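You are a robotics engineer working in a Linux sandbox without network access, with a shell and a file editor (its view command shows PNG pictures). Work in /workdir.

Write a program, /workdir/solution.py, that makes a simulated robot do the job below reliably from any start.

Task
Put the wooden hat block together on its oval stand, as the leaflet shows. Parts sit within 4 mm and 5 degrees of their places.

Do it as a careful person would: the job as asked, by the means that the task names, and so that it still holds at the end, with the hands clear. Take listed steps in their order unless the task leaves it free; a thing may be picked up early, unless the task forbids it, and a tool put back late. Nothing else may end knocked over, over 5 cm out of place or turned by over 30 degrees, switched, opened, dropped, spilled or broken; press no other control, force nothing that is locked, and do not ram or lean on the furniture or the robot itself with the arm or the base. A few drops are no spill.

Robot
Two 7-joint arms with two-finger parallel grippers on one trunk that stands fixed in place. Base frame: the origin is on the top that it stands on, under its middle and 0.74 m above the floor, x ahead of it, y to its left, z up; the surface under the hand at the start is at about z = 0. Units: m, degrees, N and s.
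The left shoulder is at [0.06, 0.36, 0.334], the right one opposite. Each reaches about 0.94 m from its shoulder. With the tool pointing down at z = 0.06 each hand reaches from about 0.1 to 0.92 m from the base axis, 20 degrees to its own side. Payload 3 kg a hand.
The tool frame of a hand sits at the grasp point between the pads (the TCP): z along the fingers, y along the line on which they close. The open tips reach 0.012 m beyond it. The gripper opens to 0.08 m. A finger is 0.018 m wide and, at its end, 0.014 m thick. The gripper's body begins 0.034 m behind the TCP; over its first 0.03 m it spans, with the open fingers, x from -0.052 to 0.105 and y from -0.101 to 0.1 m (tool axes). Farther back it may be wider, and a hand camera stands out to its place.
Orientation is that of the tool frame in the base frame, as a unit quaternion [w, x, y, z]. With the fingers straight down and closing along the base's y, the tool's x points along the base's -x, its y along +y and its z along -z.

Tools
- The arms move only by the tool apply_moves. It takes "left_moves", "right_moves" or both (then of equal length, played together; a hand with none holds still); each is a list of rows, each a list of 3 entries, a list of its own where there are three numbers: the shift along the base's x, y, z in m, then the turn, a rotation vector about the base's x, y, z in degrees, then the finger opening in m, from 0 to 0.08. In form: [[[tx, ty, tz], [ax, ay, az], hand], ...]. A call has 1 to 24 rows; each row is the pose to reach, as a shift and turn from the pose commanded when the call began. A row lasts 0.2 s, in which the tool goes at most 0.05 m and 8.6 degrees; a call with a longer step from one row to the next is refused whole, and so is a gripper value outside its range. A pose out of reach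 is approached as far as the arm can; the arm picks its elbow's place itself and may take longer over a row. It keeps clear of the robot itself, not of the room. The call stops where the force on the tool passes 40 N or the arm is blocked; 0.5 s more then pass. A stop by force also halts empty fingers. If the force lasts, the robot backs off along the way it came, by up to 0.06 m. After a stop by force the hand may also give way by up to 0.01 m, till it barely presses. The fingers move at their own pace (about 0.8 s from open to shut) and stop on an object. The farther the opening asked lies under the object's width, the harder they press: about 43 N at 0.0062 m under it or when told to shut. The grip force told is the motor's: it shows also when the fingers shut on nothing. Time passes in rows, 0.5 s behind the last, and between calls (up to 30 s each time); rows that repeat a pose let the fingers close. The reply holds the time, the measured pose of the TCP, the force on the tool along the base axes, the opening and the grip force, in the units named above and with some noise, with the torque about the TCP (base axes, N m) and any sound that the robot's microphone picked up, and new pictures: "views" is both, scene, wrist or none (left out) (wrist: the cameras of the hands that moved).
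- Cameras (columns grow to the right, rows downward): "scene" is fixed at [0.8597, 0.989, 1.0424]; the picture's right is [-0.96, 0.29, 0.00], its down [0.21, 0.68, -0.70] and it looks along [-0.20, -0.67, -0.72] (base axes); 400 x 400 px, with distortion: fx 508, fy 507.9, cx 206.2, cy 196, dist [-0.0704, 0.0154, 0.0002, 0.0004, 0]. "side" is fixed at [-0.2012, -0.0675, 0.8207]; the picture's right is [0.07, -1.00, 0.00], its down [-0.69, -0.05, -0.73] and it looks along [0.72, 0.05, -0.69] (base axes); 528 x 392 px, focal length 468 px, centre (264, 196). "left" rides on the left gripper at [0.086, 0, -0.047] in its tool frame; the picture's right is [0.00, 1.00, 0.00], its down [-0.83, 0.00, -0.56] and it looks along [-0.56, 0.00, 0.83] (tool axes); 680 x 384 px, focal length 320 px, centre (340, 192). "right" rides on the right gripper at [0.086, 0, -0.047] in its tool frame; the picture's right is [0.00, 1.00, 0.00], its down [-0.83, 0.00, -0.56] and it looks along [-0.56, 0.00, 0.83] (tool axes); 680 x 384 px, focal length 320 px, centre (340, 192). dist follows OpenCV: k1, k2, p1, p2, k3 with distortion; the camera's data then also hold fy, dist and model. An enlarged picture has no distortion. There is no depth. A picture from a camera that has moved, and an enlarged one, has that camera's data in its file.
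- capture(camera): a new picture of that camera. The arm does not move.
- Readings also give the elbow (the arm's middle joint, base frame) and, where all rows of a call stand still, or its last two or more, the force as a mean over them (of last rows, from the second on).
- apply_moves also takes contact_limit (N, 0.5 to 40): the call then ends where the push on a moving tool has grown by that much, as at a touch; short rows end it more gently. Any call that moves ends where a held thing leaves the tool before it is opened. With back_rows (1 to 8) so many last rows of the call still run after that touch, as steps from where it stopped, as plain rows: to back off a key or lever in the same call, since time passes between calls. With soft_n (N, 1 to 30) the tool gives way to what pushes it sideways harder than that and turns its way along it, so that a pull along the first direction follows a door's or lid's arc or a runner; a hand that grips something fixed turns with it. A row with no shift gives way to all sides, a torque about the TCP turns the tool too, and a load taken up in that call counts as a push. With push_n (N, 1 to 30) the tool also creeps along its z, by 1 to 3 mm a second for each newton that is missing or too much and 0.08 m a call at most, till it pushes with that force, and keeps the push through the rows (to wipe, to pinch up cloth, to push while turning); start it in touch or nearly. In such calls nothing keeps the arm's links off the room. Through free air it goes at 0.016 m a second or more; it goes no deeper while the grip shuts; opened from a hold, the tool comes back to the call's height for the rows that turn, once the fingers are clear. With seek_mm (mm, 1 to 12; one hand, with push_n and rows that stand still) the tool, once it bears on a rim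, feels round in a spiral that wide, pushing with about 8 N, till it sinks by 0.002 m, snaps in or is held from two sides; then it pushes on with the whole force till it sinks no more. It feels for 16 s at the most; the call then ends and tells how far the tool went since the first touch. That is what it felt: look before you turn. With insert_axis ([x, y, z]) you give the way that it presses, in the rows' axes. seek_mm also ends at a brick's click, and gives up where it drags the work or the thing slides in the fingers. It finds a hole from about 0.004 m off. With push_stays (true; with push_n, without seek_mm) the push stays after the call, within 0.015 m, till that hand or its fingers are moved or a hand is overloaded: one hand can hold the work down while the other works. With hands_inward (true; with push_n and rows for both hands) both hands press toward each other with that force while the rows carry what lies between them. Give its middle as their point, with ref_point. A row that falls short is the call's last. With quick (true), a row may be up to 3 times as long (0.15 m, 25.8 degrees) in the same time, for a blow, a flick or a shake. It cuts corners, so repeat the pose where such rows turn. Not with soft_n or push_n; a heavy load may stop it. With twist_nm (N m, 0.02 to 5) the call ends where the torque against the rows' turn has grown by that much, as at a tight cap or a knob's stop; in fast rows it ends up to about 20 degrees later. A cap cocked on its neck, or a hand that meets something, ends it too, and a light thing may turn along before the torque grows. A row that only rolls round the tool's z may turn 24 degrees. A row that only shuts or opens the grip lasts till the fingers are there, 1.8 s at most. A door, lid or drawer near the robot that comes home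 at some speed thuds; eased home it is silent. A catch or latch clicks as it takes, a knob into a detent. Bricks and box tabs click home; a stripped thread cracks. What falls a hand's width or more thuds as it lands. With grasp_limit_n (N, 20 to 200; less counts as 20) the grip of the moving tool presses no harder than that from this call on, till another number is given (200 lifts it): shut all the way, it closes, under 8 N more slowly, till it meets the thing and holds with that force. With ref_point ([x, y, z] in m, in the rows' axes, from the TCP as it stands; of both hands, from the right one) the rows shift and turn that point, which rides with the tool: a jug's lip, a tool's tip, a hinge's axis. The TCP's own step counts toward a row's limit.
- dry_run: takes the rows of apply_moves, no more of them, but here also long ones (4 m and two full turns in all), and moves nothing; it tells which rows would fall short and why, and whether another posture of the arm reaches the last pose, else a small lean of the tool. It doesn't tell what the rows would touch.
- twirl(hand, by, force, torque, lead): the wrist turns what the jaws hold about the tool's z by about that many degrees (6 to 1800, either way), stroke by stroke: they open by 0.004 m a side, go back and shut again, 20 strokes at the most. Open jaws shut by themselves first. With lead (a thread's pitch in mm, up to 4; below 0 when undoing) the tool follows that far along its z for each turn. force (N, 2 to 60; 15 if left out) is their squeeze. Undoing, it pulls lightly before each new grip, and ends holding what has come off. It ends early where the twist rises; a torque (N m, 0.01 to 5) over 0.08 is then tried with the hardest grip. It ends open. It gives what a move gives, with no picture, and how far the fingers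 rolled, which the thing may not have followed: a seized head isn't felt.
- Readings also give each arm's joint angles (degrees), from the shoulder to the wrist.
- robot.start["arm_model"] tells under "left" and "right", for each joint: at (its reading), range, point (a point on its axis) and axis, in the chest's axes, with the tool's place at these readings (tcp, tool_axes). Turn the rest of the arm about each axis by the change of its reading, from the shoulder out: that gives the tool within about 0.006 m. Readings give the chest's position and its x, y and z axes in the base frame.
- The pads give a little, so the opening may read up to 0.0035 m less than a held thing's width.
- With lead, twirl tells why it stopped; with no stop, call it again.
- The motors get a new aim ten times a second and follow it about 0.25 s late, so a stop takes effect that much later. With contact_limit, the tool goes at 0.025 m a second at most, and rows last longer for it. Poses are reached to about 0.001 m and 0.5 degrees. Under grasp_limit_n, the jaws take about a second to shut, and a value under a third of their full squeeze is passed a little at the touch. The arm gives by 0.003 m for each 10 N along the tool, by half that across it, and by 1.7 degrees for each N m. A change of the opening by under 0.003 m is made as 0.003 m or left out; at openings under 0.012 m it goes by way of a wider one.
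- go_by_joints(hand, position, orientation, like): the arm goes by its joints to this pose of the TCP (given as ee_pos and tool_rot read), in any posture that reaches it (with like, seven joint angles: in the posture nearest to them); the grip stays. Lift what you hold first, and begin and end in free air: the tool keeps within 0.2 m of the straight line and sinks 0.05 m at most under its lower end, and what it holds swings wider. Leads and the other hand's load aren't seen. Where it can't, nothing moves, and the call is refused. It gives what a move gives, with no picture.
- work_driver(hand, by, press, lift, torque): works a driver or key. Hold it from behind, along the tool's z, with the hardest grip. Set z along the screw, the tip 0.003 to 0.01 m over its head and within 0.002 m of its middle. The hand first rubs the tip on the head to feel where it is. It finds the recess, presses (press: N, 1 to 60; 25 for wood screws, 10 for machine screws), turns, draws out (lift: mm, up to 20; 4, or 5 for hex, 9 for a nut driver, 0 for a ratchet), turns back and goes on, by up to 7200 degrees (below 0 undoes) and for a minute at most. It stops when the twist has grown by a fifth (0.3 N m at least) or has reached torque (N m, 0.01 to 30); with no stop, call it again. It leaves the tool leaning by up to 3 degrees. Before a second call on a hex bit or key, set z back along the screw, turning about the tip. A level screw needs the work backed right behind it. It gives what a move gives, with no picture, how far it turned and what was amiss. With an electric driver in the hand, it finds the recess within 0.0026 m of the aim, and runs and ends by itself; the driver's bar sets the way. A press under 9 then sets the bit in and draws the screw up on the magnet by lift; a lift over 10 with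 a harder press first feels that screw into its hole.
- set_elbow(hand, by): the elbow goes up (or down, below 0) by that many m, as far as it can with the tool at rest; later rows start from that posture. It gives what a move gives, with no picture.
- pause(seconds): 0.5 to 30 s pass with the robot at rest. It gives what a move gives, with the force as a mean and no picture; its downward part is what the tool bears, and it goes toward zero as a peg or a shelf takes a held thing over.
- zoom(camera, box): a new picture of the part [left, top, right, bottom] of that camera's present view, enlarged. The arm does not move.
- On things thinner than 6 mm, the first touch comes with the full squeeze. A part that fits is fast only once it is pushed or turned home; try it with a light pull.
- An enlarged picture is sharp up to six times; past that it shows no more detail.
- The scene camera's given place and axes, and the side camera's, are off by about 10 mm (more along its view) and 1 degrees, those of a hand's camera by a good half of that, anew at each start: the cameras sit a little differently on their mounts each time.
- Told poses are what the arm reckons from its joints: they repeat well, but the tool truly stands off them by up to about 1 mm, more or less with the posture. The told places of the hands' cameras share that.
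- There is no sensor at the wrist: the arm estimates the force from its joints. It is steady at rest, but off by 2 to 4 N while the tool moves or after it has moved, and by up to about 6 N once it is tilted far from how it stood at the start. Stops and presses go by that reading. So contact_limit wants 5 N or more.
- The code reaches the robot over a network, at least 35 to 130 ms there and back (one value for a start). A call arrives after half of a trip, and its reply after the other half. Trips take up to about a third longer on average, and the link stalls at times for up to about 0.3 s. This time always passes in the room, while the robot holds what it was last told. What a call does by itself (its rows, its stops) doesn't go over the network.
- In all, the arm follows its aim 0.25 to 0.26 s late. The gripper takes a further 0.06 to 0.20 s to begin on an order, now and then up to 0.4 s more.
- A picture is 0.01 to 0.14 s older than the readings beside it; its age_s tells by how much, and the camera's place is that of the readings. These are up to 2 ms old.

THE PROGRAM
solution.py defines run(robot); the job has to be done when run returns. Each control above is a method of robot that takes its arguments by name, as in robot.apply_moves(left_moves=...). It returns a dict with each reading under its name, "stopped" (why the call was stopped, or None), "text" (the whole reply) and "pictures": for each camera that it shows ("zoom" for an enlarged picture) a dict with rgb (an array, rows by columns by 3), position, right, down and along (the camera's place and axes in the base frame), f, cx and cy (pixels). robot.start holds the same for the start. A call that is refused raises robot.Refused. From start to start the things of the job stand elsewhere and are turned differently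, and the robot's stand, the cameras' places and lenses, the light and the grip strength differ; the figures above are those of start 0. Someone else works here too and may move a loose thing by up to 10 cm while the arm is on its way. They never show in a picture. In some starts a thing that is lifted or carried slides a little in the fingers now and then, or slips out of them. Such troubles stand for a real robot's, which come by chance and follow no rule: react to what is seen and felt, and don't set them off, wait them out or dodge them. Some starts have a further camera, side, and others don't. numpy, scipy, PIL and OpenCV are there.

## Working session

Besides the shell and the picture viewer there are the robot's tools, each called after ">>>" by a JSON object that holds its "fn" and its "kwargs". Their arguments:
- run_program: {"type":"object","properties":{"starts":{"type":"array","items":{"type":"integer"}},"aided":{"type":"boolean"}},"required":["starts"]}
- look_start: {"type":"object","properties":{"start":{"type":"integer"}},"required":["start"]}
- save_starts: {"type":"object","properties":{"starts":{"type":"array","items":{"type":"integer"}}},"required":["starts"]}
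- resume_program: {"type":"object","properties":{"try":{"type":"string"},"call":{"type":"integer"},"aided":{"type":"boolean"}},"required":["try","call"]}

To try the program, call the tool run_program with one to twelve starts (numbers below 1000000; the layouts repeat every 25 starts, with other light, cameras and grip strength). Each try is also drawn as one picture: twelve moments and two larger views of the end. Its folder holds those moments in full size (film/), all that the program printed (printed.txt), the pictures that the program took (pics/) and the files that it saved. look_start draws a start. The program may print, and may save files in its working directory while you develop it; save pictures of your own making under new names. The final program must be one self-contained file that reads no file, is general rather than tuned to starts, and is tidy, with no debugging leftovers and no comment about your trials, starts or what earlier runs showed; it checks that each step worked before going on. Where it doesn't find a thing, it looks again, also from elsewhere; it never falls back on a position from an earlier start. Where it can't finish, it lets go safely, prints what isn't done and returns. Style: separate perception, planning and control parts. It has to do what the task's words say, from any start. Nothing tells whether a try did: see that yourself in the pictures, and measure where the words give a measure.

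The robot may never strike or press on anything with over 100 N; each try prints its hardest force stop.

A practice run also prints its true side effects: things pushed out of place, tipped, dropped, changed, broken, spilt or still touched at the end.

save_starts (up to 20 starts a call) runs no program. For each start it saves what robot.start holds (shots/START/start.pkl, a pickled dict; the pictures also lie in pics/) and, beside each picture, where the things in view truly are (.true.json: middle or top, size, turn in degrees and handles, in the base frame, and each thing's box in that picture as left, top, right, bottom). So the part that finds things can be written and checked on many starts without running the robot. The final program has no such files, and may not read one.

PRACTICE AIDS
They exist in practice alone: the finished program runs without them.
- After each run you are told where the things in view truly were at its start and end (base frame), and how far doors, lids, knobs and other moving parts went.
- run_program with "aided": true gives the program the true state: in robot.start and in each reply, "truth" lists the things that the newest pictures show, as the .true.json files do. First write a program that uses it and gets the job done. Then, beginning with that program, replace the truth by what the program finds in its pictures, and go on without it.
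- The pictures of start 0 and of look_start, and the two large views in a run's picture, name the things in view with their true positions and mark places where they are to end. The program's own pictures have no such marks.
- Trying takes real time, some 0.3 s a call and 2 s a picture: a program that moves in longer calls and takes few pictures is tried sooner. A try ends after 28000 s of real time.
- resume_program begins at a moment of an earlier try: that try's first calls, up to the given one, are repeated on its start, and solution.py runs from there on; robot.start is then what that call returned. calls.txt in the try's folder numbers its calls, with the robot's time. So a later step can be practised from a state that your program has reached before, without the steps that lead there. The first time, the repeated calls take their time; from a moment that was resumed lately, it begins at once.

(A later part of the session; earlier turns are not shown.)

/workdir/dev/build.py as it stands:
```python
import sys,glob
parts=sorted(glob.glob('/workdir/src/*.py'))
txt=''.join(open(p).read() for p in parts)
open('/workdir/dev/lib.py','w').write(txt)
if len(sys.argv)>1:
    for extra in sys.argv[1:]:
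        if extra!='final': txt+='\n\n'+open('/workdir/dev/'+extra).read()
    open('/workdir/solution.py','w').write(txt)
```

```bash
cd /workdir; for r in 129 130; do grep -A11 "PRINT Setback: FAKED" runs/060_start$r/log.txt | grep -v "^  track" | cut -c1-150; done | head -90
```

```text
PRINT Setback: FAKED astray brim half
#65 t121 r 1r d[0.0, 0.0, 20.0] a[0.0, 0.0, 0.0] o0 clNone -> [498.6, 74.3, 99.5] F[-0.7, 0.9, -2.6] w42.6  
WITHDRAWN
#66 swing l [0.4, 0.52, 0.42]
#67 t127 r 18r d[-0.3, -330.2, -24.7] a[-0.2, -0.0, -0.0] o0 clNone -> [499.0, -256.1, 74.9] F[0.8, 1.8, -2.5] w42.6  
#68 t130 r 3r d[0.0, 0.0, -70.2] a[0.0, 0.0, 0.0] o0 cl9.0 -> [499.3, -255.5, 25.2] F[-2.8, -1.0, -0.9] w42.6 STOP stopped in row 3 (right hand): the 
#69 t132 r 3r d[0.0, 0.0, 0.0] a[0, 0, 0] o51 clNone -> [499.3, -255.5, 25.2] F[-2.5, -0.6, 0.0] w50.6  
#70 t135 r 13r d[-0.2, -0.0, 184.8] a[0.0, 0.0, 0.0] o51 clNone -> [498.6, -255.9, 209.8] F[-2.8, -0.9, -0.1] w50.6  
#71 swing r [0.4, -0.52, 0.42]
#72 swing r [0.49, -0.45, 0.47]
#74 swing r [0.45, -0.15, 0.47]
#76 swing r [0.54, -0.15, 0.49]
--
PRINT Setback: FAKED astray long crown piece
#155 t270 l 1r d[0.0, 0.0, 20.0] a[0.0, 0.0, 0.0] o0 clNone -> [571.1, -34.2, 163.4] F[-0.4, 0.4, -2.1] w49.3  
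WITHDRAWN
#156 swing r [0.4, -0.52, 0.42]
#157 t280 l 20r d[-90.0, 285.0, -25.0] a[0.1, -0.0, 0.0] o0 clNone -> [481.2, 250.4, 138.8] F[-1.0, -0.6, -2.9] w49.3  
#158 t283 l 3r d[0.0, 0.0, -71.4] a[0.0, 0.0, 0.0] o0 cl9.0 -> [481.1, 249.8, 88.3] F[-0.7, 0.4, -2.3] w49.3 STOP stopped in row 3 (left hand): the fo
#159 t285 l 3r d[0.0, 0.0, 0.0] a[0, 0, 0] o59 clNone -> [481.2, 250.0, 88.2] F[-1.3, -0.5, 0.7] w59.2  
#160 t287 l 10r d[-0.5, -9.7, 121.8] a[0.0, 0.0, 0.0] o59 clNone -> [480.4, 240.9, 210.2] F[-0.3, 0.6, 1.4] w59.2  
#161 swing l [0.4, 0.52, 0.42]
#162 swing l [0.49, 0.45, 0.47]
#164 swing l [0.45, 0.15, 0.47]
#166 swing l [0.54, 0.15, 0.49]
--
PRINT Setback: FAKED astray short crown piece
WITHDRAWN
#246 swing r [0.4, -0.52, 0.42]
#247 t426 l 20r d[-14.9, -194.9, -75.9] a[-0.1, 0.4, -0.0] o0 clNone -> [514.7, -284.2, 134.5] F[-1.5, 0.6, 0.1] w53.3  
#248 t426 l 1r d[15.0, 0.0, 0.0] a[0.0, 0.0, 0.0] o0 clNone -> [530.1, -283.8, 135.4] F[-2.3, -0.6, -0.3] w53.3  
#249 t429 l 3r d[0.0, 0.0, -71.9] a[0.0, 0.0, 0.0] o0 cl9.0 -> [530.2, -284.6, 86.0] F[-2.4, -0.6, 2.6] w53.1 STOP stopped in row 3 (left hand): the f
#250 t431 l 3r d[0.0, 0.0, 0.0] a[0, 0, 0] o63 clNone -> [530.1, -284.6, 86.0] F[-1.9, -0.6, 2.1] w63.2  
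#251 t433 l 10r d[-0.2, 0.4, 124.0] a[0.0, 0.0, 0.0] o63 clNone -> [530.2, -284.0, 210.0] F[-0.8, -0.5, 0.2] w63.2  
#252 swing l [0.4, 0.52, 0.42]
#253 swing r [0.49, -0.45, 0.47]
#255 swing r [0.45, -0.15, 0.47]
#257 swing r [0.54, -0.15, 0.49]
--
PRINT Setback: FAKED astray key piece
WITHDRAWN
#313 swing r [0.4, -0.52, 0.42]
#314 t539 l 20r d[-150.0, 105.1, -76.3] a[0.0, 0.2, 0.0] o0 clNone -> [381.0, 70.6, 183.0] F[-0.2, 0.2, 0.3] w21.0  
#315 t542 l 11r d[210.0, 150.0, 0.0] a[-0.0, 0.0, 0.0] o0 clNone -> [591.8, 220.2, 182.8] F[-1.5, -0.7, -0.2] w21.0  
#316 t545 l 3r d[0.0, 0.0, -70.3] a[0.0, 0.0, 0.0] o0 cl9.0 -> [591.9, 220.0, 133.1] F[-0.4, -0.2, 1.2] w21.0 STOP stopped in row 3 (left hand): the f
#317 t546 l 3r d[0.0, 0.0, 0.0] a[0, 0, 0] o31 clNone -> [590.9, 220.7, 133.2] F[-0.6, -0.3, 1.1] w31.1  
#318 t548 l 7r d[-0.5, -0.2, 80.0] a[0.0, 0.0, 0.0] o31 clNone -> [590.8, 220.4, 213.9] F[-0.7, -0.9, 0.1] w31.1  
#319 swing l [0.4, 0.52, 0.42]
#320 swing l [0.49, 0.45, 0.47]
#322 swing l [0.45, 0.15, 0.47]
#324 swing l [0.54, 0.15, 0.49]
PRINT Setback: FAKED astray brim half
#71 t134 r 1r d[0.0, 0.0, 20.0] a[0.0, 0.0, 0.0] o0 clNone -> [606.1, 49.8, 98.5] F[-2.1, 1.4, 0.3] w42.6  
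WITHDRAWN
#72 swing l [0.4, 0.52, 0.42]
#73 t142 r 20r d[-30.0, -315.1, -23.9] a[-0.3, 0.1, 0.0] o0 clNone -> [575.8, -265.2, 74.9] F[-1.5, 2.3, -2.1] w42.6  
#74 t142 r 2r d[30.0, -15.0, 0.0] a[0.0, 0.0, 0.0] o0 clNone -> [606.3, -280.2, 75.4] F[-0.8, 2.3, -2.6] w42.6  
#75 t145 r 3r d[0.0, 0.0, -71.5] a[0.0, 0.0, 0.0] o0 cl9.0 -> [605.7, -280.1, 25.2] F[-0.2, 1.7, 2.1] w42.6 STOP stopped in row 3 (right hand): the fo
#76 t147 r 3r d[0.0, 0.0, 0.0] a[0, 0, 0] o51 clNone -> [605.7, -280.1, 25.2] F[-0.6, 2.2, 2.3] w51.3  
#77 t150 r 13r d[0.4, -0.3, 184.8] a[0.0, 0.0, 0.0] o51 clNone -> [606.7, -280.4, 209.9] F[1.3, 3.6, -0.7] w51.3  
#78 swing r [0.4, -0.52, 0.42]
#79 swing r [0.49, -0.45, 0.47]
#81 swing r [0.45, -0.15, 0.47]
--
PRINT Setback: FAKED astray long crown piece
#160 t275 l 1r d[0.0, 0.0, 20.0] a[0.0, 0.0, 0.0] o0 clNone -> [489.8, -20.3, 161.2] F[0.4, 1.1, -2.0] w49.4  
WITHDRAWN
#161 swing r [0.4, -0.52, 0.42]
#162 t283 l 20r d[-30.1, -314.7, -25.1] a[-0.0, -0.6, 0.3] o0 clNone -> [459.4, -335.8, 136.7] F[-1.6, 1.1, -4.3] w49.4  
#163 t286 l 3r d[0.0, 0.0, -70.8] a[0.0, 0.0, 0.0] o0 cl9.0 -> [459.8, -334.7, 87.0] F[-1.4, 1.7, -0.7] w49.4 STOP stopped in row 3 (left hand): the f
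#164 t288 l 3r d[0.0, 0.0, 0.0] a[0, 0, 0] o59 clNone -> [459.8, -334.7, 87.0] F[-1.2, 1.9, 1.3] w59.3  
#165 t290 l 10r d[0.1, -0.4, 123.0] a[0.0, 0.0, 0.0] o59 clNone -> [459.1, -334.1, 210.0] F[-0.6, 1.2, 0.5] w59.3  
#166 swing l [0.4, 0.52, 0.42]
#167 swing r [0.49, -0.45, 0.47]
#169 swing r [0.45, -0.15, 0.47]
#171 swing r [0.54, -0.15, 0.49]
--
PRINT Setback: FAKED astray short crown piece
WITHDRAWN
#255 swing r [0.4, -0.52, 0.42]
#256 t438 l 18r d[-15.0, -195.0, -76.1] a[-0.4, -0.3, -0.0] o0 clNone -> [514.1, -272.5, 134.6] F[-1.8, 1.5, 0.1] w53.2  
#257 t441 l 3r d[0.0, 0.0, -70.5] a[0.0, 0.0, 0.0] o0 cl9.0 -> [513.9, -272.9, 86.2] F[-1.3, -0.9, 1.4] w53.2 STOP stopped in row 3 (left hand): the f
#258 t442 l 3r d[0.0, 0.0, 0.0] a[0, 0, 0] o63 clNone -> [513.9, -272.8, 86.2] F[-1.0, -0.8, 1.0] w63.1  
#259 t445 l 10r d[0.1, 0.4, 123.8] a[0.0, 0.0, 0.0] o63 clNone -> [513.8, -272.1, 209.1] F[0.1, 0.6, -1.1] w63.1  
#260 swing l [0.4, 0.52, 0.42]
#261 swing r [0.49, -0.45, 0.47]
#263 swing r [0.45, -0.15, 0.47]
#265 swing r [0.54, -0.15, 0.49]
#267 swing r [0.54, -0.54, 0.46]
--
```

```bash
cd /workdir/dev; python build.py final; cd ..; awk 'length>120' solution.py | wc -l; grep -c -E "pickle|_log|FAKED|_seed" solution.py; diff dev/solution_058.py solution.py; md5sum solution.py
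```

```text
0
0
892a893,895
>         if hold:
>             count, share = support(views, hold.part, self.found())
>             hold.is_astray = share < 0.3 if count > 40 else hold.is_astray
1105c1108
<     """A part in a hand, with the tool's pose in the part's frame as last seen."""
---
>     """A part in a hand, with the tool's pose in the part's frame as last seen; astray if it no longer sits so."""
1110a1114
>     is_astray: bool = False
2116a2121
>     DEEPEST_SAG = 0.03
2143c2148,2150
<         if self.hold:
---
>         if self.hold and self.hold.is_astray:
>             self.set_aside()
>         elif self.hold:
2214,2215c2221,2222
<     def look(self, views):
<         if gone := self.track(views):
---
>     def look(self, views, only_held=False):
>         if gone := self.track(views, only_held):
2216a2224,2225
>         if self.hold and self.hold.is_astray:
>             raise Setback(f"the {self.hold.part.shape.name} can't be made out in the fingers")
2396c2405
<             self.track([self.view(hold.hand)], only_held=True)
---
>             self.look([self.view(hold.hand)], only_held=True)
2450a2460,2470
>     def set_aside(self):
>         """Gives up a part that is astray in the fingers: on the spot, or if things lie under it, beside them."""
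>         hold, tool = self.hold, self.body.tool(self.hold.hand)
>         self.planner.grudges[hold.hand, hold.planned] += 0.3
>         load = Load(hold, self.router.room(hold.hand, (hold.part,)))
>         if load.clearance([tool, load.at_height(tool, BOARD_TOP + 0.005)]) < 0:
>             self.send_home(other(hold.hand))
>             _, path = self.planner.delivery(hold, self.planner.spots(hold.part, enough_space=0.07))
>             self.move(hold.hand, [shifted(T, self.DEEPEST_SAG * Z) for T in path or []])
>         self.put_down()
> 
2457c2477
<             if load.clearance([self.body.tool(hand)]) < 0.01:
---
>             if self.hold.is_astray or load.clearance([self.body.tool(hand)]) < 0.01:
13d4bea228e1f91095423a9b7f98c47a  solution.py
```

>>> {"fn": "run_program", "kwargs": {"starts": [131,132,135,136,137,138,139,140]}}

```text
start 131: the program ran to its end; ended at 430 s after 267 calls; force stops 0; side effects: none; picture: runs/061_start131/film.png
truly, at the start (base frame, m): oval block stand middle [0.48, 0.038, 0.03], turned 91.0 degrees; brim half middle [0.483, -0.171, 0.026], turned -89.0 degrees; brim half middle [0.484, -0.297, 0.026], turned -89.0 degrees; long crown piece middle [0.312, 0.258, 0.062], turned -150.0 degrees; long crown piece middle [0.462, 0.313, 0.063], turned 89.0 degrees; short crown piece middle [0.629, 0.222, 0.063], turned -169.0 degrees; short crown piece middle [0.567, 0.314, 0.063], turned 88.0 degrees; key piece middle [0.561, 0.399, 0.073], turned -179.0 degrees; hat board middle [0.48, 0.038, 0.006], turned 91.0 degrees
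truly, at the end (base frame, m): oval block stand middle [0.481, 0.038, 0.03], turned 91.0 degrees; brim half middle [0.482, -0.029, 0.042], turned -89.0 degrees; brim half middle [0.48, 0.105, 0.042], turned 91.0 degrees; long crown piece middle [0.532, 0.038, 0.079], turned -90.0 degrees; long crown piece middle [0.43, 0.038, 0.079], turned 91.0 degrees; short crown piece middle [0.48, 0.102, 0.079], turned 91.0 degrees; short crown piece middle [0.482, -0.026, 0.079], turned -90.0 degrees; key piece middle [0.482, 0.038, 0.089], turned -90.0 degrees
Setback: the brim half is no longer where it was
The hat block is put together.

start 132: the program crashed; ended at 812 s after 293 calls; force stops 0; side effects: none; picture: runs/061_start132/film.png
truly, at the start (base frame, m): oval block stand middle [0.531, 0.085, 0.03], turned 90.0 degrees; brim half middle [0.529, -0.124, 0.026], turned -90.0 degrees; brim half middle [0.595, -0.327, 0.026], turned 91.0 degrees; long crown piece middle [0.388, 0.349, 0.063], turned 60.0 degrees; long crown piece middle [0.518, 0.36, 0.063], turned 88.0 degrees; short crown piece middle [0.618, 0.274, 0.063], turned 94.0 degrees; short crown piece middle [0.623, 0.359, 0.063], turned 87.0 degrees; key piece middle [0.678, 0.474, 0.073], turned -136.0 degrees; hat board middle [0.531, 0.085, 0.006], turned 90.0 degrees; leaflet middle [0.215, -0.018, 0.133], turned 86.0 degrees
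truly, at the end (base frame, m): oval block stand middle [0.531, 0.085, 0.03], turned 90.0 degrees; brim half middle [0.531, 0.018, 0.042], turned -90.0 degrees; brim half middle [0.532, 0.152, 0.042], turned 89.0 degrees; long crown piece middle [0.317, 0.46, 0.025], turned 85.0 degrees; long crown piece middle [0.481, 0.085, 0.079], turned 89.0 degrees; short crown piece middle [0.618, 0.274, 0.063], turned 94.0 degrees; short crown piece middle [0.623, 0.359, 0.063], turned 87.0 degrees; key piece middle [0.678, 0.474, 0.073], turned -136.0 degrees; yellow scrap tray middle [0.48, -0.655, 0.013], turned 90.0 degrees
Setback: the long crown piece slipped out of the fingers
Traceback (most recent call last):
  File "solution.py", line 2504, in run
    job.work()
    ~~~~~~~~^^
  File "solution.py", line 2135, in work
    self.survey()
    ~~~~~~~~~~~^^
  File "solution.py", line 2238, in survey
    near = [hand for hand in hands if self.scene.was_on_side(mirrored(hand, Y))]
                                      ~~~~~~~~~~~~~~~~~~~~~~^^^^^^^^^^^^^^^^^^^
  File "solution.py", line 856, in was_on_side
    return any(thing not in self.last_seen or self.last_seen[thing][:3, 3] @ side > -0.1
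  File "solution.py", line 856, in <genexpr>
    return any(thing not in self.last_seen or self.last_seen[thing][:3, 3] @ side > -0.1
                                              ~~~~~~~~~~~~~~~~~~~~~^^^^^^^
TypeError: 'NoneType' object is not subscriptable

start 135: the program ran to its end; ended at 1260 s after 583 calls; force stops 0; side effects: none; picture: runs/061_start135/film.png
truly, at the start (base frame, m): oval block stand middle [0.513, -0.028, 0.03], turned 86.0 degrees; brim half middle [0.5, -0.236, 0.026], turned -94.0 degrees; brim half middle [0.414, -0.419, 0.026], turned 98.0 degrees; long crown piece middle [0.433, 0.29, 0.063], turned -85.0 degrees; long crown piece middle [0.516, 0.247, 0.063], turned 84.0 degrees; short crown piece middle [0.61, 0.156, 0.063], turned 90.0 degrees; short crown piece middle [0.621, 0.24, 0.063], turned 83.0 degrees; key piece middle [0.603, 0.357, 0.073], turned -76.0 degrees; hat board middle [0.513, -0.028, 0.006], turned 86.0 degrees
truly, at the end (base frame, m): oval block stand middle [0.514, -0.028, 0.03], turned 86.0 degrees; brim half middle [0.518, 0.038, 0.042], turned 86.0 degrees; brim half middle [0.51, -0.096, 0.042], turned -94.0 degrees; long crown piece middle [0.565, -0.032, 0.079], turned -94.0 degrees; long crown piece middle [0.463, -0.026, 0.079], turned 86.0 degrees; short crown piece middle [0.518, 0.035, 0.079], turned 86.0 degrees; short crown piece middle [0.51, -0.093, 0.079], turned -94.0 degrees; key piece middle [0.515, -0.029, 0.089], turned -94.0 degrees
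Setback: the brim half slipped out of the fingers
Setback: the long crown piece slipped out of the fingers
Setback: the long crown piece isn't in its seat
The hat block is put together.

start 136: the program ran to its end; ended at 1420 s after 605 calls; force stops 0; side effects: none; picture: runs/061_start136/film.png
truly, at the start (base frame, m): oval block stand middle [0.522, 0.014, 0.03], turned 89.0 degrees; brim half middle [0.518, -0.195, 0.026], turned -91.0 degrees; brim half middle [0.511, -0.362, 0.026], turned 78.0 degrees; long crown piece middle [0.359, 0.285, 0.062], turned -50.0 degrees; long crown piece middle [0.513, 0.289, 0.063], turned 87.0 degrees; short crown piece middle [0.597, 0.231, 0.063], turned 79.0 degrees; short crown piece middle [0.679, 0.282, 0.063], turned -145.0 degrees; key piece middle [0.644, 0.416, 0.073], turned -156.0 degrees; hat board middle [0.522, 0.014, 0.006], turned 89.0 degrees; leaflet middle [0.23, -0.026, 0.133], turned 91.0 degrees
truly, at the end (base frame, m): oval block stand middle [0.523, 0.013, 0.03], turned 89.0 degrees; brim half middle [0.522, -0.054, 0.042], turned -91.0 degrees; brim half middle [0.525, 0.08, 0.042], turned 89.0 degrees; long crown piece middle [0.574, 0.012, 0.079], turned -91.0 degrees; long crown piece middle [0.473, 0.014, 0.079], turned 89.0 degrees; short crown piece middle [0.525, 0.077, 0.079], turned 89.0 degrees; short crown piece middle [0.521, -0.051, 0.079], turned -91.0 degrees; key piece middle [0.524, 0.013, 0.089], turned -91.0 degrees
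Setback: the long crown piece slipped out of the fingers
Setback: the long crown piece slid in the fingers
The hat block is put together.

start 137: the program ran to its end; ended at 430 s after 247 calls; force stops 0; side effects: none; picture: runs/061_start137/film.png
truly, at the start (base frame, m): oval block stand middle [0.524, 0.081, 0.03], turned 89.0 degrees; brim half middle [0.521, -0.128, 0.026], turned -91.0 degrees; brim half middle [0.564, -0.331, 0.026], turned -78.0 degrees; long crown piece middle [0.357, 0.396, 0.061], turned -133.0 degrees; long crown piece middle [0.485, 0.392, 0.063], turned -90.0 degrees; short crown piece middle [0.65, 0.281, 0.063], turned 168.0 degrees; short crown piece middle [0.618, 0.355, 0.063], turned 86.0 degrees; key piece middle [0.649, 0.484, 0.073], turned 140.0 degrees; hat board middle [0.524, 0.081, 0.006], turned 89.0 degrees
truly, at the end (base frame, m): oval block stand middle [0.524, 0.081, 0.03], turned 89.0 degrees; brim half middle [0.523, 0.014, 0.042], turned -91.0 degrees; brim half middle [0.526, 0.148, 0.042], turned 89.0 degrees; long crown piece middle [0.474, 0.081, 0.079], turned 89.0 degrees; long crown piece middle [0.576, 0.08, 0.079], turned -91.0 degrees; short crown piece middle [0.526, 0.144, 0.079], turned 89.0 degrees; short crown piece middle [0.524, 0.017, 0.079], turned -91.0 degrees; key piece middle [0.525, 0.08, 0.089], turned 89.0 degrees; yellow scrap tray middle [0.48, -0.655, 0.013], turned 90.0 degrees
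Setback: the brim half is no longer where it was
The hat block is put together.

start 138: the program ran to its end; ended at 435 s after 246 calls; force stops 0; side effects: none; picture: runs/061_start138/film.png
truly, at the start (base frame, m): oval block stand middle [0.522, -0.115, 0.03], turned 91.0 degrees; brim half middle [0.525, -0.323, 0.026], turned -89.0 degrees; brim half middle [0.519, -0.537, 0.025], turned 36.0 degrees; long crown piece middle [0.377, 0.196, 0.063], turned 117.0 degrees; long crown piece middle [0.503, 0.16, 0.063], turned 89.0 degrees; short crown piece middle [0.659, 0.076, 0.063], turned -81.0 degrees; short crown piece middle [0.608, 0.162, 0.063], turned 88.0 degrees; key piece middle [0.662, 0.253, 0.073], turned 88.0 degrees; hat board middle [0.522, -0.115, 0.006], turned 91.0 degrees
truly, at the end (base frame, m): oval block stand middle [0.522, -0.115, 0.03], turned 91.0 degrees; brim half middle [0.523, -0.181, 0.042], turned -89.0 degrees; brim half middle [0.521, -0.048, 0.042], turned 91.0 degrees; long crown piece middle [0.472, -0.115, 0.079], turned 91.0 degrees; long crown piece middle [0.573, -0.114, 0.079], turned -90.0 degrees; short crown piece middle [0.523, -0.178, 0.079], turned -90.0 degrees; short crown piece middle [0.521, -0.051, 0.079], turned 90.0 degrees; key piece middle [0.522, -0.114, 0.089], turned 90.0 degrees
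Setback: the long crown piece slipped out of the fingers
Setback: the short crown piece slid in the fingers
The hat block is put together.

start 139: the program ran to its end; ended at 366 s after 235 calls; force stops 0; side effects: none; picture: runs/061_start139/film.png
truly, at the start (base frame, m): oval block stand middle [0.523, 0.073, 0.03], turned 91.0 degrees; brim half middle [0.525, -0.135, 0.026], turned -89.0 degrees; brim half middle [0.524, -0.332, 0.026], turned -73.0 degrees; long crown piece middle [0.375, 0.351, 0.063], turned -9.0 degrees; long crown piece middle [0.506, 0.348, 0.063], turned 89.0 degrees; short crown piece middle [0.607, 0.264, 0.063], turned 95.0 degrees; short crown piece middle [0.658, 0.37, 0.063], turned 2.0 degrees; key piece middle [0.61, 0.464, 0.073], turned -107.0 degrees; hat board middle [0.523, 0.073, 0.006], turned 91.0 degrees; leaflet middle [0.209, -0.039, 0.133], turned 98.0 degrees
truly, at the end (base frame, m): oval block stand middle [0.523, 0.073, 0.03], turned 91.0 degrees; brim half middle [0.524, 0.006, 0.042], turned -89.0 degrees; brim half middle [0.522, 0.14, 0.042], turned 91.0 degrees; long crown piece middle [0.574, 0.074, 0.079], turned -89.0 degrees; long crown piece middle [0.472, 0.072, 0.079], turned 91.0 degrees; short crown piece middle [0.522, 0.137, 0.079], turned 91.0 degrees; short crown piece middle [0.525, 0.009, 0.079], turned -89.0 degrees; key piece middle [0.524, 0.072, 0.089], turned -89.0 degrees; yellow scrap tray middle [0.48, -0.655, 0.013], turned 90.0 degrees
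The hat block is put together.

start 140: the program ran to its end; ended at 367 s after 222 calls; force stops 0; side effects: none; picture: runs/061_start140/film.png
truly, at the start (base frame, m): oval block stand middle [0.439, -0.007, 0.03], turned 133.0 degrees; brim half middle [0.581, -0.159, 0.026], turned -47.0 degrees; brim half middle [0.757, -0.267, 0.026], turned 114.0 degrees; long crown piece middle [0.164, 0.086, 0.063], turned -24.0 degrees; long crown piece middle [0.24, 0.184, 0.063], turned 131.0 degrees; short crown piece middle [0.412, 0.245, 0.063], turned -53.0 degrees; short crown piece middle [0.346, 0.292, 0.063], turned -98.0 degrees; key piece middle [0.267, 0.376, 0.073], turned -25.0 degrees; hat board middle [0.439, -0.007, 0.006], turned 133.0 degrees; yellow scrap tray middle [0.944, -0.548, 0.013], turned 135.0 degrees; black heel tip middle [1.025, -0.409, 0.005], turned 129.0 degrees
truly, at the end (base frame, m): oval block stand middle [0.439, -0.007, 0.03], turned 133.0 degrees; brim half middle [0.484, -0.056, 0.042], turned -47.0 degrees; brim half middle [0.393, 0.041, 0.042], turned 133.0 degrees; long crown piece middle [0.476, 0.027, 0.079], turned -47.0 degrees; long crown piece middle [0.401, -0.042, 0.079], turned 133.0 degrees; short crown piece middle [0.395, 0.039, 0.079], turned 132.0 degrees; short crown piece middle [0.482, -0.054, 0.079], turned -47.0 degrees; key piece middle [0.438, -0.007, 0.089], turned -48.0 degrees; leaflet middle [0.254, -0.298, 0.133], turned 137.0 degrees
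The hat block is put together.
```

View /workdir/runs/061_start132/film.png

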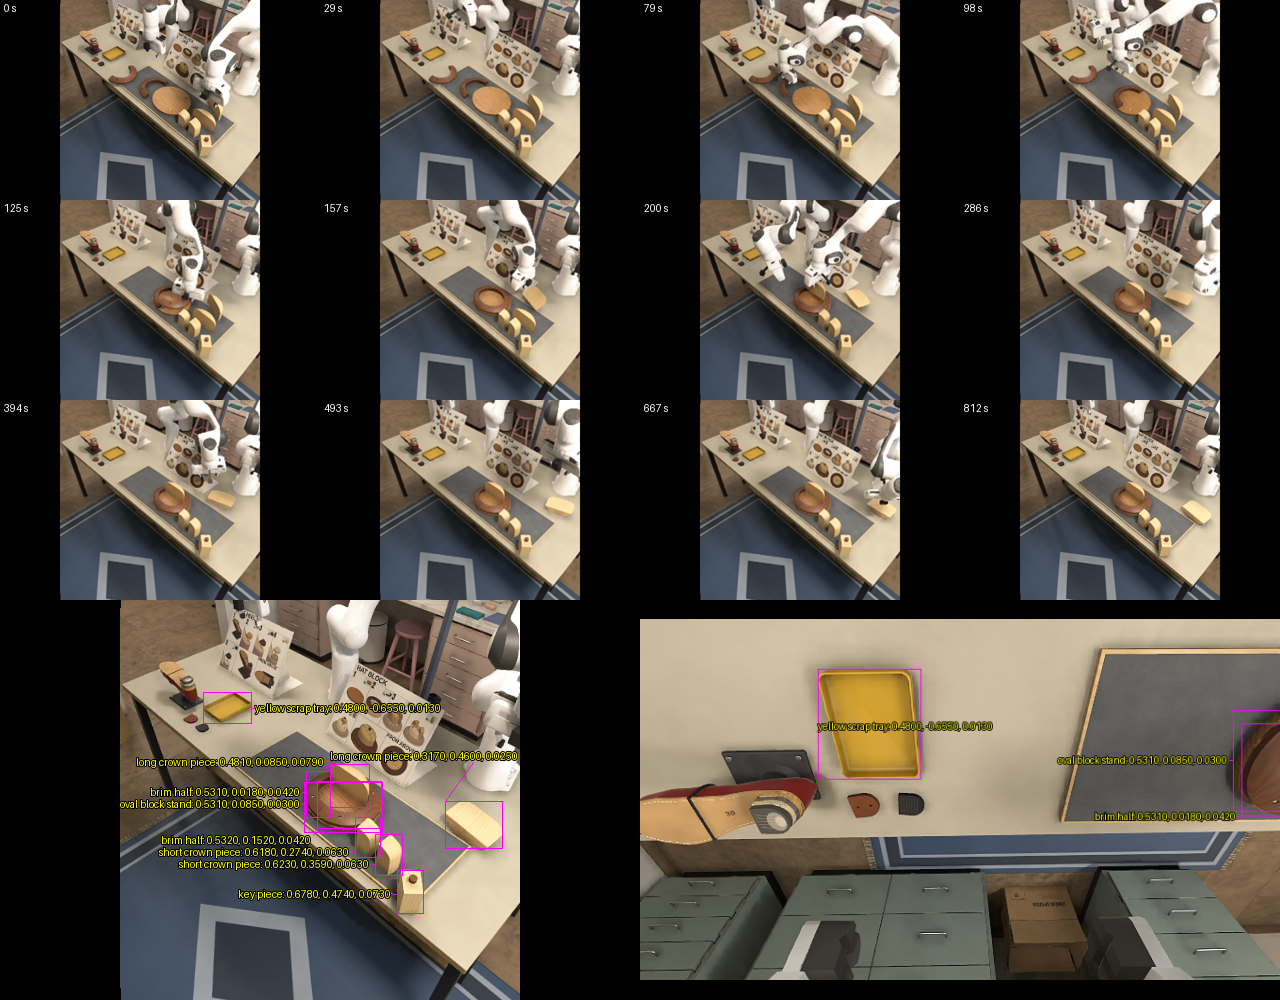

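```bash
cd /workdir; cat src/d_righting.py; sed -n 1,157p src/c_search.py; tail -45 runs/061_start132/calls.txt | tr '\n' ';'; ls runs/061_start132/pics | grep png | tail -14
```

```text
# ======================================================================================
# Planning: what the jaws can't take is pushed with the shut fingertips. A long piece on its
# side is too wide for them: it goes with its foot against the board's edge, and up over that
# ======================================================================================

@dataclass(eq=False)
class Push:
    """The poses that a part goes through, and for each way of pointing the shut fingers, those of the tool.

    The tool's poses from the level one on are the arc that tips the part up, if the push ends with that.
    """
    motion: np.ndarray
    tools: np.ndarray
    level: int

    @property
    def tips_up(self):
        return self.tools.shape[1] > self.level


@dataclass
class Stroke:
    """A push as one arm is to make it, and where that leaves the part."""
    hand: str
    posture: np.ndarray
    tools: np.ndarray
    arc: np.ndarray
    result: np.ndarray


class Resting:
    """A part in one way of resting, and how a fingertip can push it.

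    Its poses are those of a level frame on the floor under its centre of mass.
    A spot to push on is the heading of the push, and how far to the left of the centre of mass it acts.
    """

    RUN_UP = 0.012
    OVERRUN = 0.005
    FIST = Gripper.points(0.0)
    POINTINGS = [turn(Z, bearing) @ turn(Y, lean) @ turn(Z, roll) @ TOOL_DOWN for roll in range(0, 360, 30)
                 for bearing, lean in [(0, 0), *itertools.product(range(0, 360, 45), (18, 34, 50))]]

    def __init__(self, shape, rest, height, spots):
        """Takes the part's pose in that frame, and the height and the spots to push at."""
        self.rest, self.height, self.spots = rest, height, spots
        self.solid = Solid(apply(rest, shape.corners))
        self.skin = self.solid.skin(0.015)
        self.base = self.skin[self.skin[:, 2] < BOARD_TOP + 0.002]

    def _touching(self, T, ahead):
        """The tool brought up to the part from behind T; None unless a finger's back meets it, clear of the pads."""
        T = shifted(T, -0.15 * ahead)
        T = shifted(T, min(self.solid.entry(apply(T, self.FIST), ahead), 0.3) * ahead)
        gaps = self.solid.distance(apply(T, self.FIST))
        pads, body = np.abs(self.FIST[:, 1]) < 0.0075, self.FIST[:, 2] < -0.03
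        return T if gaps[pads].min() > 0.0015 and gaps[body].min() > 0.004 else None

    def _fingertip(self, T, ahead):
        """The foremost and lowest point of the fingers, in the tool's frame."""
        tips = self.FIST[self.FIST[:, 2] > 0.011]
        reach = apply(T, tips) @ (ahead - Z)
        return tips[reach > reach.max() - 0.001].mean(0)

    @cached_property
    def touches(self):
        touches = {}
        for bearing, side in self.spots:
            ahead, left = turn(Z, bearing)[:3, :2].T
            point = side * left + self.height * Z
            tools = [shifted(T, point - apply(T, self._fingertip(T, ahead))) for T in self.POINTINGS]
            tools = [self._touching(T, ahead) for T in tools if apply(T, self.FIST)[:, 2].min() > 0.004]
            touches[bearing, side] = np.reshape([T for T in tools if T is not None], (-1, 4, 4))
        return touches

    def push(self, spot, motion, touches=None, beyond=OVERRUN):
        """The tool runs up to the spot, goes along with the part, and a little beyond."""
        ahead = turn(Z, spot[0])[:3, 0]
        path = np.array([pose(-self.RUN_UP * ahead), *motion, motion[-1] @ pose(beyond * ahead)])
        return Push(np.array(motion), path @ (self.touches[spot] if touches is None else touches)[:, None], len(path))


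class Lying(Resting):
    """The long piece on its flat or its curved side, with its frame's x toward its foot."""

    FOOT = 0.048
    FEEL = 0.011
    TIPPINGS = np.linspace(0, 84, 13)
    CROWN = (0, 0)
    SPOTS = [CROWN, (0, -0.035), (0, 0.035), (90, 0), (-90, 0), *((180, y) for y in (0, -0.02, 0.02, -0.055, 0.055))]

    def __init__(self, up, height, gyration):
        """Takes the way that its curved side faces, the height to push at, and how widely its weight is spread."""
        super().__init__(LONG, pose((self.FOOT, 0, LONG.high[1]), np.c_[-up * Y, up * Z, -X]), height, self.SPOTS)
        self.gyration = gyration

    @cached_property
    def slides(self):
        """A push beside the centre of mass turns the piece about a point on the other side of it."""
        pushes = []
        for (bearing, side), length in itertools.product(self.spots, (0.025, 0.06)):
            left = turn(Z, bearing)[:3, 1]
            pivot = -self.gyration ** 2 / (side or 1e-5) * left
            lever = self.touches[bearing, side][:, :2, 3].mean(0) - pivot[:2]
            angle = np.degrees(length / np.linalg.norm(lever)) * np.sign(pivot @ left)
            pushes.append(self.push((bearing, side), [spun(np.eye(4), pivot, a) for a in np.linspace(0, angle, 4)]))
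        return pushes

    @cached_property
    def tipping(self):
        return np.array([spun(np.eye(4), self.FOOT * X + BOARD_TOP * Z, angle, Y) for angle in self.TIPPINGS])

    def _arc(self, first):
        """The fingertip lifts the crown round, while the tool leans ahead as little as will keep the pads clear."""
        tip = apply(first, self._fingertip(first, X))
        for lean in range(0, 61, 10):
            turns = self.TIPPINGS * (lean / self.TIPPINGS[-1] - 1)
            touching = (self._touching(spun(first, tip, angle, Y), X) for angle in turns[::-1])
            touching = list(itertools.takewhile(lambda T: T is not None, touching))
            if len(touching) == len(turns):
                return self.tipping @ touching[::-1]
        return None

    @cached_property
    def arcs(self):
        return np.array([path for path in map(self._arc, self.touches[self.CROWN]) if path is not None])

    def tip_up(self, motion):
        """A push on the crown that brings the foot flush with the edge, and then tips the piece up."""
        push, flush = self.push(self.CROWN, motion, self.arcs[:, 0], self.FEEL), motion[-1]
        return Push(np.vstack([motion, flush @ self.tipping]), np.hstack([push.tools, flush @ self.arcs]), push.level)


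class Pusher:
    """Tells which pushes a part has room for, and how an arm can make them."""

    COARSE_FIST = thinned(Resting.FIST, 0.012)

    def __init__(self, planner, part, resting):
        self.planner, self.scene, self.part, self.resting = planner, planner.scene, part, resting
        self.rooms = {hand: planner.router.room(hand, (part,), other_at_home=True) for hand in HANDS}
        self.obstacles = Room([thing for thing in self.scene.found() if thing not in (part, self.scene.board)],
                              [MAST] + [Solid(planner.router.body.clouds(hand)[0]) for hand in HANDS])

    def _on_board(self, points):
        """How far inside the board's outline the points are."""
        return (BOARD.high[:2] - np.abs(apply(inverse(self.scene.board.pose), points)[..., :2])).min(-1)

    def _has_way(self, start, push):
        """Whether the part stays on the table, meets nothing, and doesn't have to climb onto the board."""
        poses = start @ push.motion
        gaps = self.obstacles.clearance_at(shifted(poses, 0.008 * Z), self.resting.skin)
        overlaps = np.array([self._on_board(apply(T, self.resting.base)).max() for T in poses])
        if self._on_board(start[:3, 3]) < 0 and overlaps.max() > max(overlaps[0], 0) + 0.006 and not push.tips_up:
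            return False
        overhangs = self.scene.table.distance(poses[:, :3, 3])
        return gaps.min() > min(0.005, gaps[0] - 0.001) and overhangs[-1] < max(-0.08, overhangs[0] - 0.01)

    def _stroke(self, start, push):
        """The easiest way for an arm to make the push, or None."""
        if not len(push.tools) or not self._has_way(start, push):
            return None
        paths, options = start @ push.tools, []
        for hand, room in self.rooms.items():
            gaps = room.clearance_at(paths[:, [0, -1]], self.COARSE_FIST).reshape(-1, 2).min(1)
            clear = paths[gaps > 0.003]
            costs = self.planner.reach_costs(hand, clear[:, [0, -1]], room).reshape(-1, 2).sum(1) if len(clear) else []
            options += [(cost + path[0, 2, 2], hand, path) for cost, path in zip(costs, clear) if cost < np.inf]
        for _, hand, path in sorted(options, key=lambda option: option[0])[:10]:
            way = [*self.planner.approach(path[0]), *path, *self.planner.approach(path[-1])[::-1]]
            chain, room = self.planner.chains[hand], self.rooms[hand]
            (q,), _ = chain.postures(way[0])
            if (room.clearance_at(in_steps(way), Resting.FIST).min() > 0.003
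                    and self.planner.strain_along(chain, q, way, room) < Planner.MOST_STRAIN):
                return Stroke(hand, q, *np.split(path, [push.level]), start @ push.motion[-1] @ self.resting.rest)
        return None


class Nudger(Pusher):
    """Pushes a part that the jaws can't get at straight ahead, to where it can best be taken."""

    SPOTS = [(bearing, 0) for bearing in range(0, 360, 30)]
    MOST_NUDGES = 6

    def __init__(self, planner, part):
        middle, floor = apply(part.pose, part.shape.core[0]), apply(part.pose, part.shape.corners)[:, 2].min()
        self.start = pose([*middle[:2], floor]) @ turn(Z, heading(min(part.pose[:3, :3].T, key=lambda a: abs(a[2]))))
        super().__init__(planner, part, Resting(part.shape, inverse(self.start) @ part.pose, 0.022, self.SPOTS))

    @staticmethod
    def can_push(part):
        return part.shape is not BRIM and part.pose is not None

    def next_stroke(self):
        self.planner.grudges["nudges", self.part] += 1
        if self.planner.grudges["nudges", self.part] > self.MOST_NUDGES:
            return None
        pushes = [self.resting.push(spot, [pose(d * turn(Z, spot[0])[:3, 0]) for d in np.linspace(0, length, 5)])
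                  for spot in self.SPOTS for length in (0.04, 0.09)]
        strokes = [stroke for push in pushes if (stroke := self._stroke(self.start, push))]
        return min(strokes, key=self._awkwardness, default=None)

    def _awkwardness(self, stroke):
        """The cost of the third best way to take the part afterward; without three, how cramped its place is."""
        room = Room([thing for thing in self.scene.found() if thing is not self.part])
        costs = sorted(cost for cost, _, _ in self.planner.picks(self.part.shape, stroke.result, room))
        gap = self.obstacles.clearance(stroke.result[None, None, :3, 3], 0.15)[0]
        place = stroke.result[:2, 3]
        reach = min(np.linalg.norm(place - chain.shoulder[:2]) for chain in self.planner.chains.values())
        return costs[2] if len(costs) > 2 else 20 - len(costs) - gap + 3 * max(abs(reach - 0.5) - 0.1, 0)


class Righter(Pusher):
    """Searches for the fewest pushes that stand a lying long piece on the board."""

    FLAT_DOWN, CURVE_DOWN = Lying(1, 0.016, 0.05), Lying(-1, 0.03, 0.028)
    MOST_TRIALS = 900

    def __init__(self, planner, part):
        super().__init__(planner, part, self.FLAT_DOWN if part.pose[2, 1] > 0 else self.CURVE_DOWN)
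        self.start = self._settled(pose(apply(part.pose, Lying.FOOT * Z)) @ turn(Z, heading(-part.pose[:3, 2])))
        halves = np.tile(BOARD.high[:2], 2)
        self.edges = [(self.scene.board.pose @ turn(Z, 90 * i) @ pose(-halves[i] * X), halves[i - 1]) for i in range(4)]

    @staticmethod
    def is_lying(part):
        return part.shape is LONG and part.pose is not None and abs(part.pose[2, 1]) > 0.8

    def _settled(self, T):
        return shifted(T, (BOARD_TOP * (self._on_board(T[:3, 3]) > 0) - T[2, 3]) * Z)

    def _dockings(self, start):
        """With its foot near an edge, the push that brings it flush; a short one can tip the piece up too."""
        for edge, half in self.edges:
            local = inverse(edge) @ start
            yaw = heading(local[:3, 0])
            corner = apply(local, (Lying.FOOT, -np.sign(yaw) * self.resting.base[:, 1].max(), 0))
            gap = -corner[0] / np.cos(np.radians(yaw))
            touching = local @ pose(gap * X)
            flush = spun(touching, corner + gap * local[:3, 0], -yaw)
            if abs(yaw) < 25 and -0.004 < gap < 0.06 and abs(flush[1, 3]) < half - 0.04:
                motion = inverse(local) @ [local, touching, flush]
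                yield self.resting.push(Lying.CROWN, motion)
                if abs(yaw) < 8 and gap < 0.015:
                    yield self.resting.tip_up(motion)

    def _berths(self, edge, half):
        """The poses against one of the board's edges from which the piece can be tipped up."""
        poses = [edge @ pose((-Lying.FOOT, y, 0)) for y in np.arange(0.05 - half, half - 0.04, 0.03)]
        tip_up = self.resting.tip_up([np.eye(4)])
        return [T for T in poses if gap_between(T, self.start)[0] < 0.45 and self._stroke(T, tip_up)]

    @staticmethod
    def _to_go(T, berths):
        return min(distance + angle / 900 for distance, angle in (gap_between(T, berth) for berth in berths))

    @staticmethod
    def _cell(T):
        return (*np.round(T[:3, 3] / 0.012), round(heading(T[:3, 0]) / 8))

    def next_stroke(self):
        """The first push toward the nearest edge to tip the piece up at; edges that it had no way to come last."""
        grudges = self.planner.grudges
        edges = {i: berths for i, edge in enumerate(self.edges) if (berths := self._berths(*edge))}
        for i in sorted(edges, key=lambda i: (grudges["edge", i], self._to_go(self.start, edges[i]))):
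            if stroke := self._first_stroke(edges[i]):
                return stroke
            grudges["edge", i] += 1
        return None

    def _first_stroke(self, berths):
        """The first push of the best series; one that was made twice from the same place isn't tried again."""
        order, seen, frontier, grudges = itertools.count(), set(), [], self.planner.grudges

        def branch(start, pushes_so_far, first):
            for push in [*self._dockings(start), *self.resting.slides]:
                guess = -np.inf if push.tips_up else pushes_so_far + 35 * self._to_go(start @ push.motion[-1], berths)
                heapq.heappush(frontier, (guess, next(order), start, push, pushes_so_far + 1, first))

        branch(self.start, 0, None)
        for _ in range(self.MOST_TRIALS):
            if not frontier:
                break
            _, _, start, push, count, first = heapq.heappop(frontier)
            end = start @ push.motion[-1]
            cell, step = (self._cell(end), push.level), (self._cell(start), self._cell(end))
            if cell not in seen and grudges[step] < 2 and (stroke := self._stroke(start, push)):
                first = first or (stroke, step)
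                if push.tips_up:
                    grudges[first[1]] += 1
                    return first[0]
                seen.add(cell)
                branch(self._settled(end), count, first)
        return None


# ======================================================================================
# Perception: searching the table for the things, and keeping track of them
# ======================================================================================

def tints(view):
    """How yellow and how red each pixel is, whatever its brightness."""
    red, green, blue = np.log(view.rgb + 0.02).transpose(2, 0, 1)
    return np.dstack([(red + green) / 2 - blue, red - green])


def table_tint(views):
    """The commonest tint among the brighter pixels."""
    bright = np.vstack([tints(v)[(v.clear > 0) & (v.rgb[..., 1] > np.median(v.rgb[..., 1])) & (v.rgb[..., 0] < 0.97)]
                        for v in views])
    counts, edges = np.histogram(bright[:, 0], 60, (-0.15, 0.45))
    peak = edges[np.convolve(counts, np.ones(3), "same").argmax()] + 0.005
    return np.median(bright[np.abs(bright[:, 0] - peak) < 0.02], 0)


def colour_masks(view, table):
    """What each pixel seems to show. Glare bleaches pale wood to nearly the table's tint, but leaves it greener."""
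    yellow, red = (tints(view) - table).transpose(2, 0, 1)
    glare = view.rgb[..., 0] > 0.95 * np.percentile(view.rgb[..., 0] * view.clear, 99.9)
    wood = ((yellow > 0.09) | (red > 0.12) | glare & (yellow > red + 0.025)) & (yellow < 0.72)
    dark = wood & (red > 0.7 * yellow)
    felt = (yellow < -0.07) & (yellow > -0.25)
    board = cv2.morphologyEx(np.uint8(wood | felt), cv2.MORPH_CLOSE, np.ones((5, 5))) > 0
    return {"pale": wood & ~dark, "dark": dark, "wood": wood, "board": board, "table": ~wood & (yellow > -0.06),
            "unsure": wood | glare}


class Volume:
    """The space over the table, in cells, and the colours that the pictures show along the lines through them."""

    CELL = 0.006
    LOW = np.array([-0.1, -0.9, 0.002])
    COUNTS = (185, 300, 34)

    def __init__(self, views):
        self.views = views
        tables = {mount: table_tint([v for v in views if v.mount is mount]) for mount in {v.mount for v in views}}
        self.masks = [colour_masks(view, tables[view.mount]) for view in views]

    def seen_through(self, view, image):
        """For each cell, the value of the image's pixel that looks through it."""
        camera = inverse(view.pose)
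        lens = np.c_[np.eye(3)[:, :2] * view.f, [*view.centre, 1]]
        layers, flags = [], cv2.INTER_NEAREST | cv2.WARP_INVERSE_MAP
        for level in range(self.COUNTS[2]):
            origin = apply(camera, self.LOW + level * self.CELL * Z)
            warp = lens @ np.c_[self.CELL * camera[:3, [1, 0]], origin]
            layers.append(cv2.warpPerspective(image, warp, self.COUNTS[1::-1], flags=flags))
        return np.array(layers)

    def evidence(self, colour, known=()):
        """From -1 to 1: how well the pictures agree that a cell has the colour and isn't a known thing."""
        votes, seen = np.zeros((2, self.COUNTS[2], *self.COUNTS[:2]), np.int16)
        for view, masks in zip(self.views, self.masks):
            vote = np.int16(np.where(masks[colour], 1, np.where(masks["unsure"], 0, -4)) * view.clear)
            for thing in known:
                for solid in thing.shape.solids:
                    outline = cv2.convexHull(np.int32(view.project(apply(thing.pose, solid.corners)).round()))
                    cv2.fillConvexPoly(vote, outline, 0)
            vote = self.seen_through(view, vote)
            votes += vote
            seen += vote != 0
        return np.clip(votes / np.float32(seen + 1), -1, 1).transpose(1, 2, 0).copy()

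    @cached_property
    def table_top(self):
        """Which columns of cells stand on the table."""
        bare = cv2.morphologyEx(np.uint8(self.evidence("table")[..., 0] > 0.3), cv2.MORPH_OPEN, np.ones((5, 5)))
        patches = [c for c in cv2.findContours(bare, cv2.RETR_EXTERNAL, cv2.CHAIN_APPROX_SIMPLE)[0]
                   if cv2.contourArea(c) * self.CELL ** 2 > 0.01]
        if not patches:
            return np.ones(bare.shape, bool)
        return cv2.fillConvexPoly(0 * bare, cv2.convexHull(np.vstack(patches)), 1) > 0

    def table(self):
        """The space over and under the table."""
        outline = np.argwhere(self.table_top) * self.CELL + self.LOW[:2]
        return Solid(np.vstack([np.c_[outline, np.full(len(outline), z)] for z in (-1, 1)]))

    def index(self, points):
        return np.round(points / self.CELL).astype(int) @ [self.COUNTS[1] * self.COUNTS[2], self.COUNTS[2], 1]


class Pattern:
    """Points that have a thing's colour and points round it that haven't, and the ways it can rest.

    Colour alone can't tell a pose from its twins, which are turned about the vertical by so many degrees.
    """

    def __init__(self, shape, colour, downs=(-Z,), twins=(0,), yaws=range(0, 360, 10), points=None):
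        self.shape, self.colour, self.twins, self.yaws = shape, colour, twins, yaws
        self.inside, self.outside = (p[::len(p) // 120 + 1] for p in points or self._filling(shape))
        self.anchor = self.inside[np.linalg.norm(self.inside - self.inside.mean(0), axis=1).argmin()]
        rests = [turn(np.cross(down, -Z) if abs(down[2]) < 1 else X, angle_between(down, -Z)) for down in downs]
        self.rests = [shifted(rest, -apply(rest, shape.corners)[:, 2].min() * Z) for rest in rests]

    @staticmethod
    def _filling(shape):
        points = np.random.default_rng(0).uniform(shape.low - 0.02, shape.high + 0.02, (6000, 3))
        depth = shape.distance(points)
        return points[depth < -0.003], points[(depth > 0.006) & (depth < 0.016) & (points[:, 2] > 0)]

    def _matches(self, volume, evidence, rest):
        """Scores and poses of the best few places for the thing in one way of resting."""
        level = int(round((apply(rest, self.anchor)[2] - volume.LOW[2]) / volume.CELL))
        spots = np.argwhere((evidence[..., level] > 0.25) & volume.table_top)
        spots = spots[::len(spots) // 2500 + 1]
        spots = np.c_[spots, np.full(len(spots), level)] * volume.CELL
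        poses = [turn(Z, yaw) @ rest for yaw in self.yaws]

        def mean(T, points):
            offsets = volume.index((points - self.anchor) @ T[:3, :3].T)
            return evidence.take(volume.index(spots)[:, None] + offsets, mode="clip").mean(1)

        scores = np.array([mean(T, self.inside) - 0.6 * mean(T, self.outside) for T in poses])
        for _ in range(4 if len(spots) else 0):
            yaw, spot = np.unravel_index(scores.argmax(), scores.shape)
            shift = (spots[spot] + volume.LOW - apply(poses[yaw], self.anchor)) * [1, 1, 0]
            yield scores[yaw, spot], shifted(poses[yaw], shift)
            scores[:, np.linalg.norm(spots - spots[spot], axis=1) < 0.04] = -2

    def proposals(self, volume, evidence, floors, thorough):
        """Poses worth fitting: the best few, or the best of each way of resting at each likely place."""
        matches = [(score, i, T) for i, rest in enumerate(self.rests) for floor in floors
                   for score, T in self._matches(volume, evidence, shifted(rest, floor * Z)) if score > 0.2]
        places, chosen = [], {}
        for _, rest, T in sorted(matches, key=lambda match: -match[0]):
            middle = apply(T, self.inside.mean(0))
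            near = [i for i, place in enumerate(places) if np.linalg.norm((middle - place)[:2]) < 0.04]
            places += [] if near else [middle]
            chosen.setdefault((near[0] if near else len(places) - 1, rest), (T, middle))
        kept = [match for (place, _), match in chosen.items() if place < 5] if thorough else list(chosen.values())[:5]
        twins = range(0, 360, 45) if thorough and len(self.twins) > 2 else self.twins
        return [spun(T, middle, yaw) for T, middle in kept for yaw in twins]


def frame_points(a, b):
    """Points along an oblong at about the height of the board."""
    corners = closed(oblong(a, b, 0.009))
    return np.linspace(corners[:-1], corners[1:], 16).reshape(-1, 3)


PATTERNS = {pattern.shape: pattern for pattern in (
    Pattern(BOARD, "board", yaws=range(0, 180, 2), points=(frame_points(0.392, 0.137), frame_points(0.428, 0.173))),
    Pattern(LEAFLET, "wood", yaws=range(0, 360, 3),
            points=(np.vstack(printed_ovals(0.3) + printed_ovals(0.7)), np.vstack(printed_ovals(1.25)))),
    Pattern(STAND, "pale", yaws=range(0, 180, 10)),
    Pattern(BRIM, "dark", (-Z, Z)),
    Pattern(LONG, "pale", (-Z, Y, -Y), twins=(0, 180)),
    Pattern(SHORT, "pale", (-Z, Y, -Y, X, -X), twins=(0, 90, 180, 270)),
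    Pattern(KEY, "pale", (-Z, X, Y), twins=(0, 90, 180, 270)))}
249 719.4 s go_by_joints;250 719.4 s capture;251 721.6 s apply_moves;252 729.8 s apply_moves;253 733.8 s apply_moves;254 734.5 s apply_moves;255 737.7 s apply_moves;256 739.6 s apply_moves;257 741.9 s go_by_joints;258 743.6 s go_by_joints;259 743.7 s capture;260 745.9 s go_by_joints;261 745.9 s capture;262 751.1 s go_by_joints;263 751.2 s capture;264 753.2 s go_by_joints;265 753.2 s capture;266 756.1 s go_by_joints;267 768.9 s go_by_joints;268 768.9 s capture;269 771.3 s apply_moves;270 778.8 s apply_moves;271 780.6 s apply_moves;272 782.1 s apply_moves;273 782.9 s apply_moves;274 784.0 s apply_moves;275 785.2 s apply_moves;276 786.3 s apply_moves;277 787.5 s apply_moves;278 788.6 s apply_moves;279 789.8 s apply_moves;280 790.9 s apply_moves;281 792.1 s apply_moves;282 793.2 s apply_moves;283 794.4 s apply_moves;284 795.5 s apply_moves;285 796.7 s apply_moves;286 799.8 s go_by_joints;287 799.8 s capture;288 799.9 s zoom;289 801.7 s apply_moves;290 803.7 s apply_moves;291 805.4 s apply_moves;292 809.0 s go_by_joints;293 812.0 s go_by_joints;266_left.png
270_left.png
279_left.png
281_left.png
283_left.png
285_left.png
289_left.png
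299_left.png
301_left.png
303_left.png
305_left.png
308_left.png
328_left.png
329_zoom.png
```

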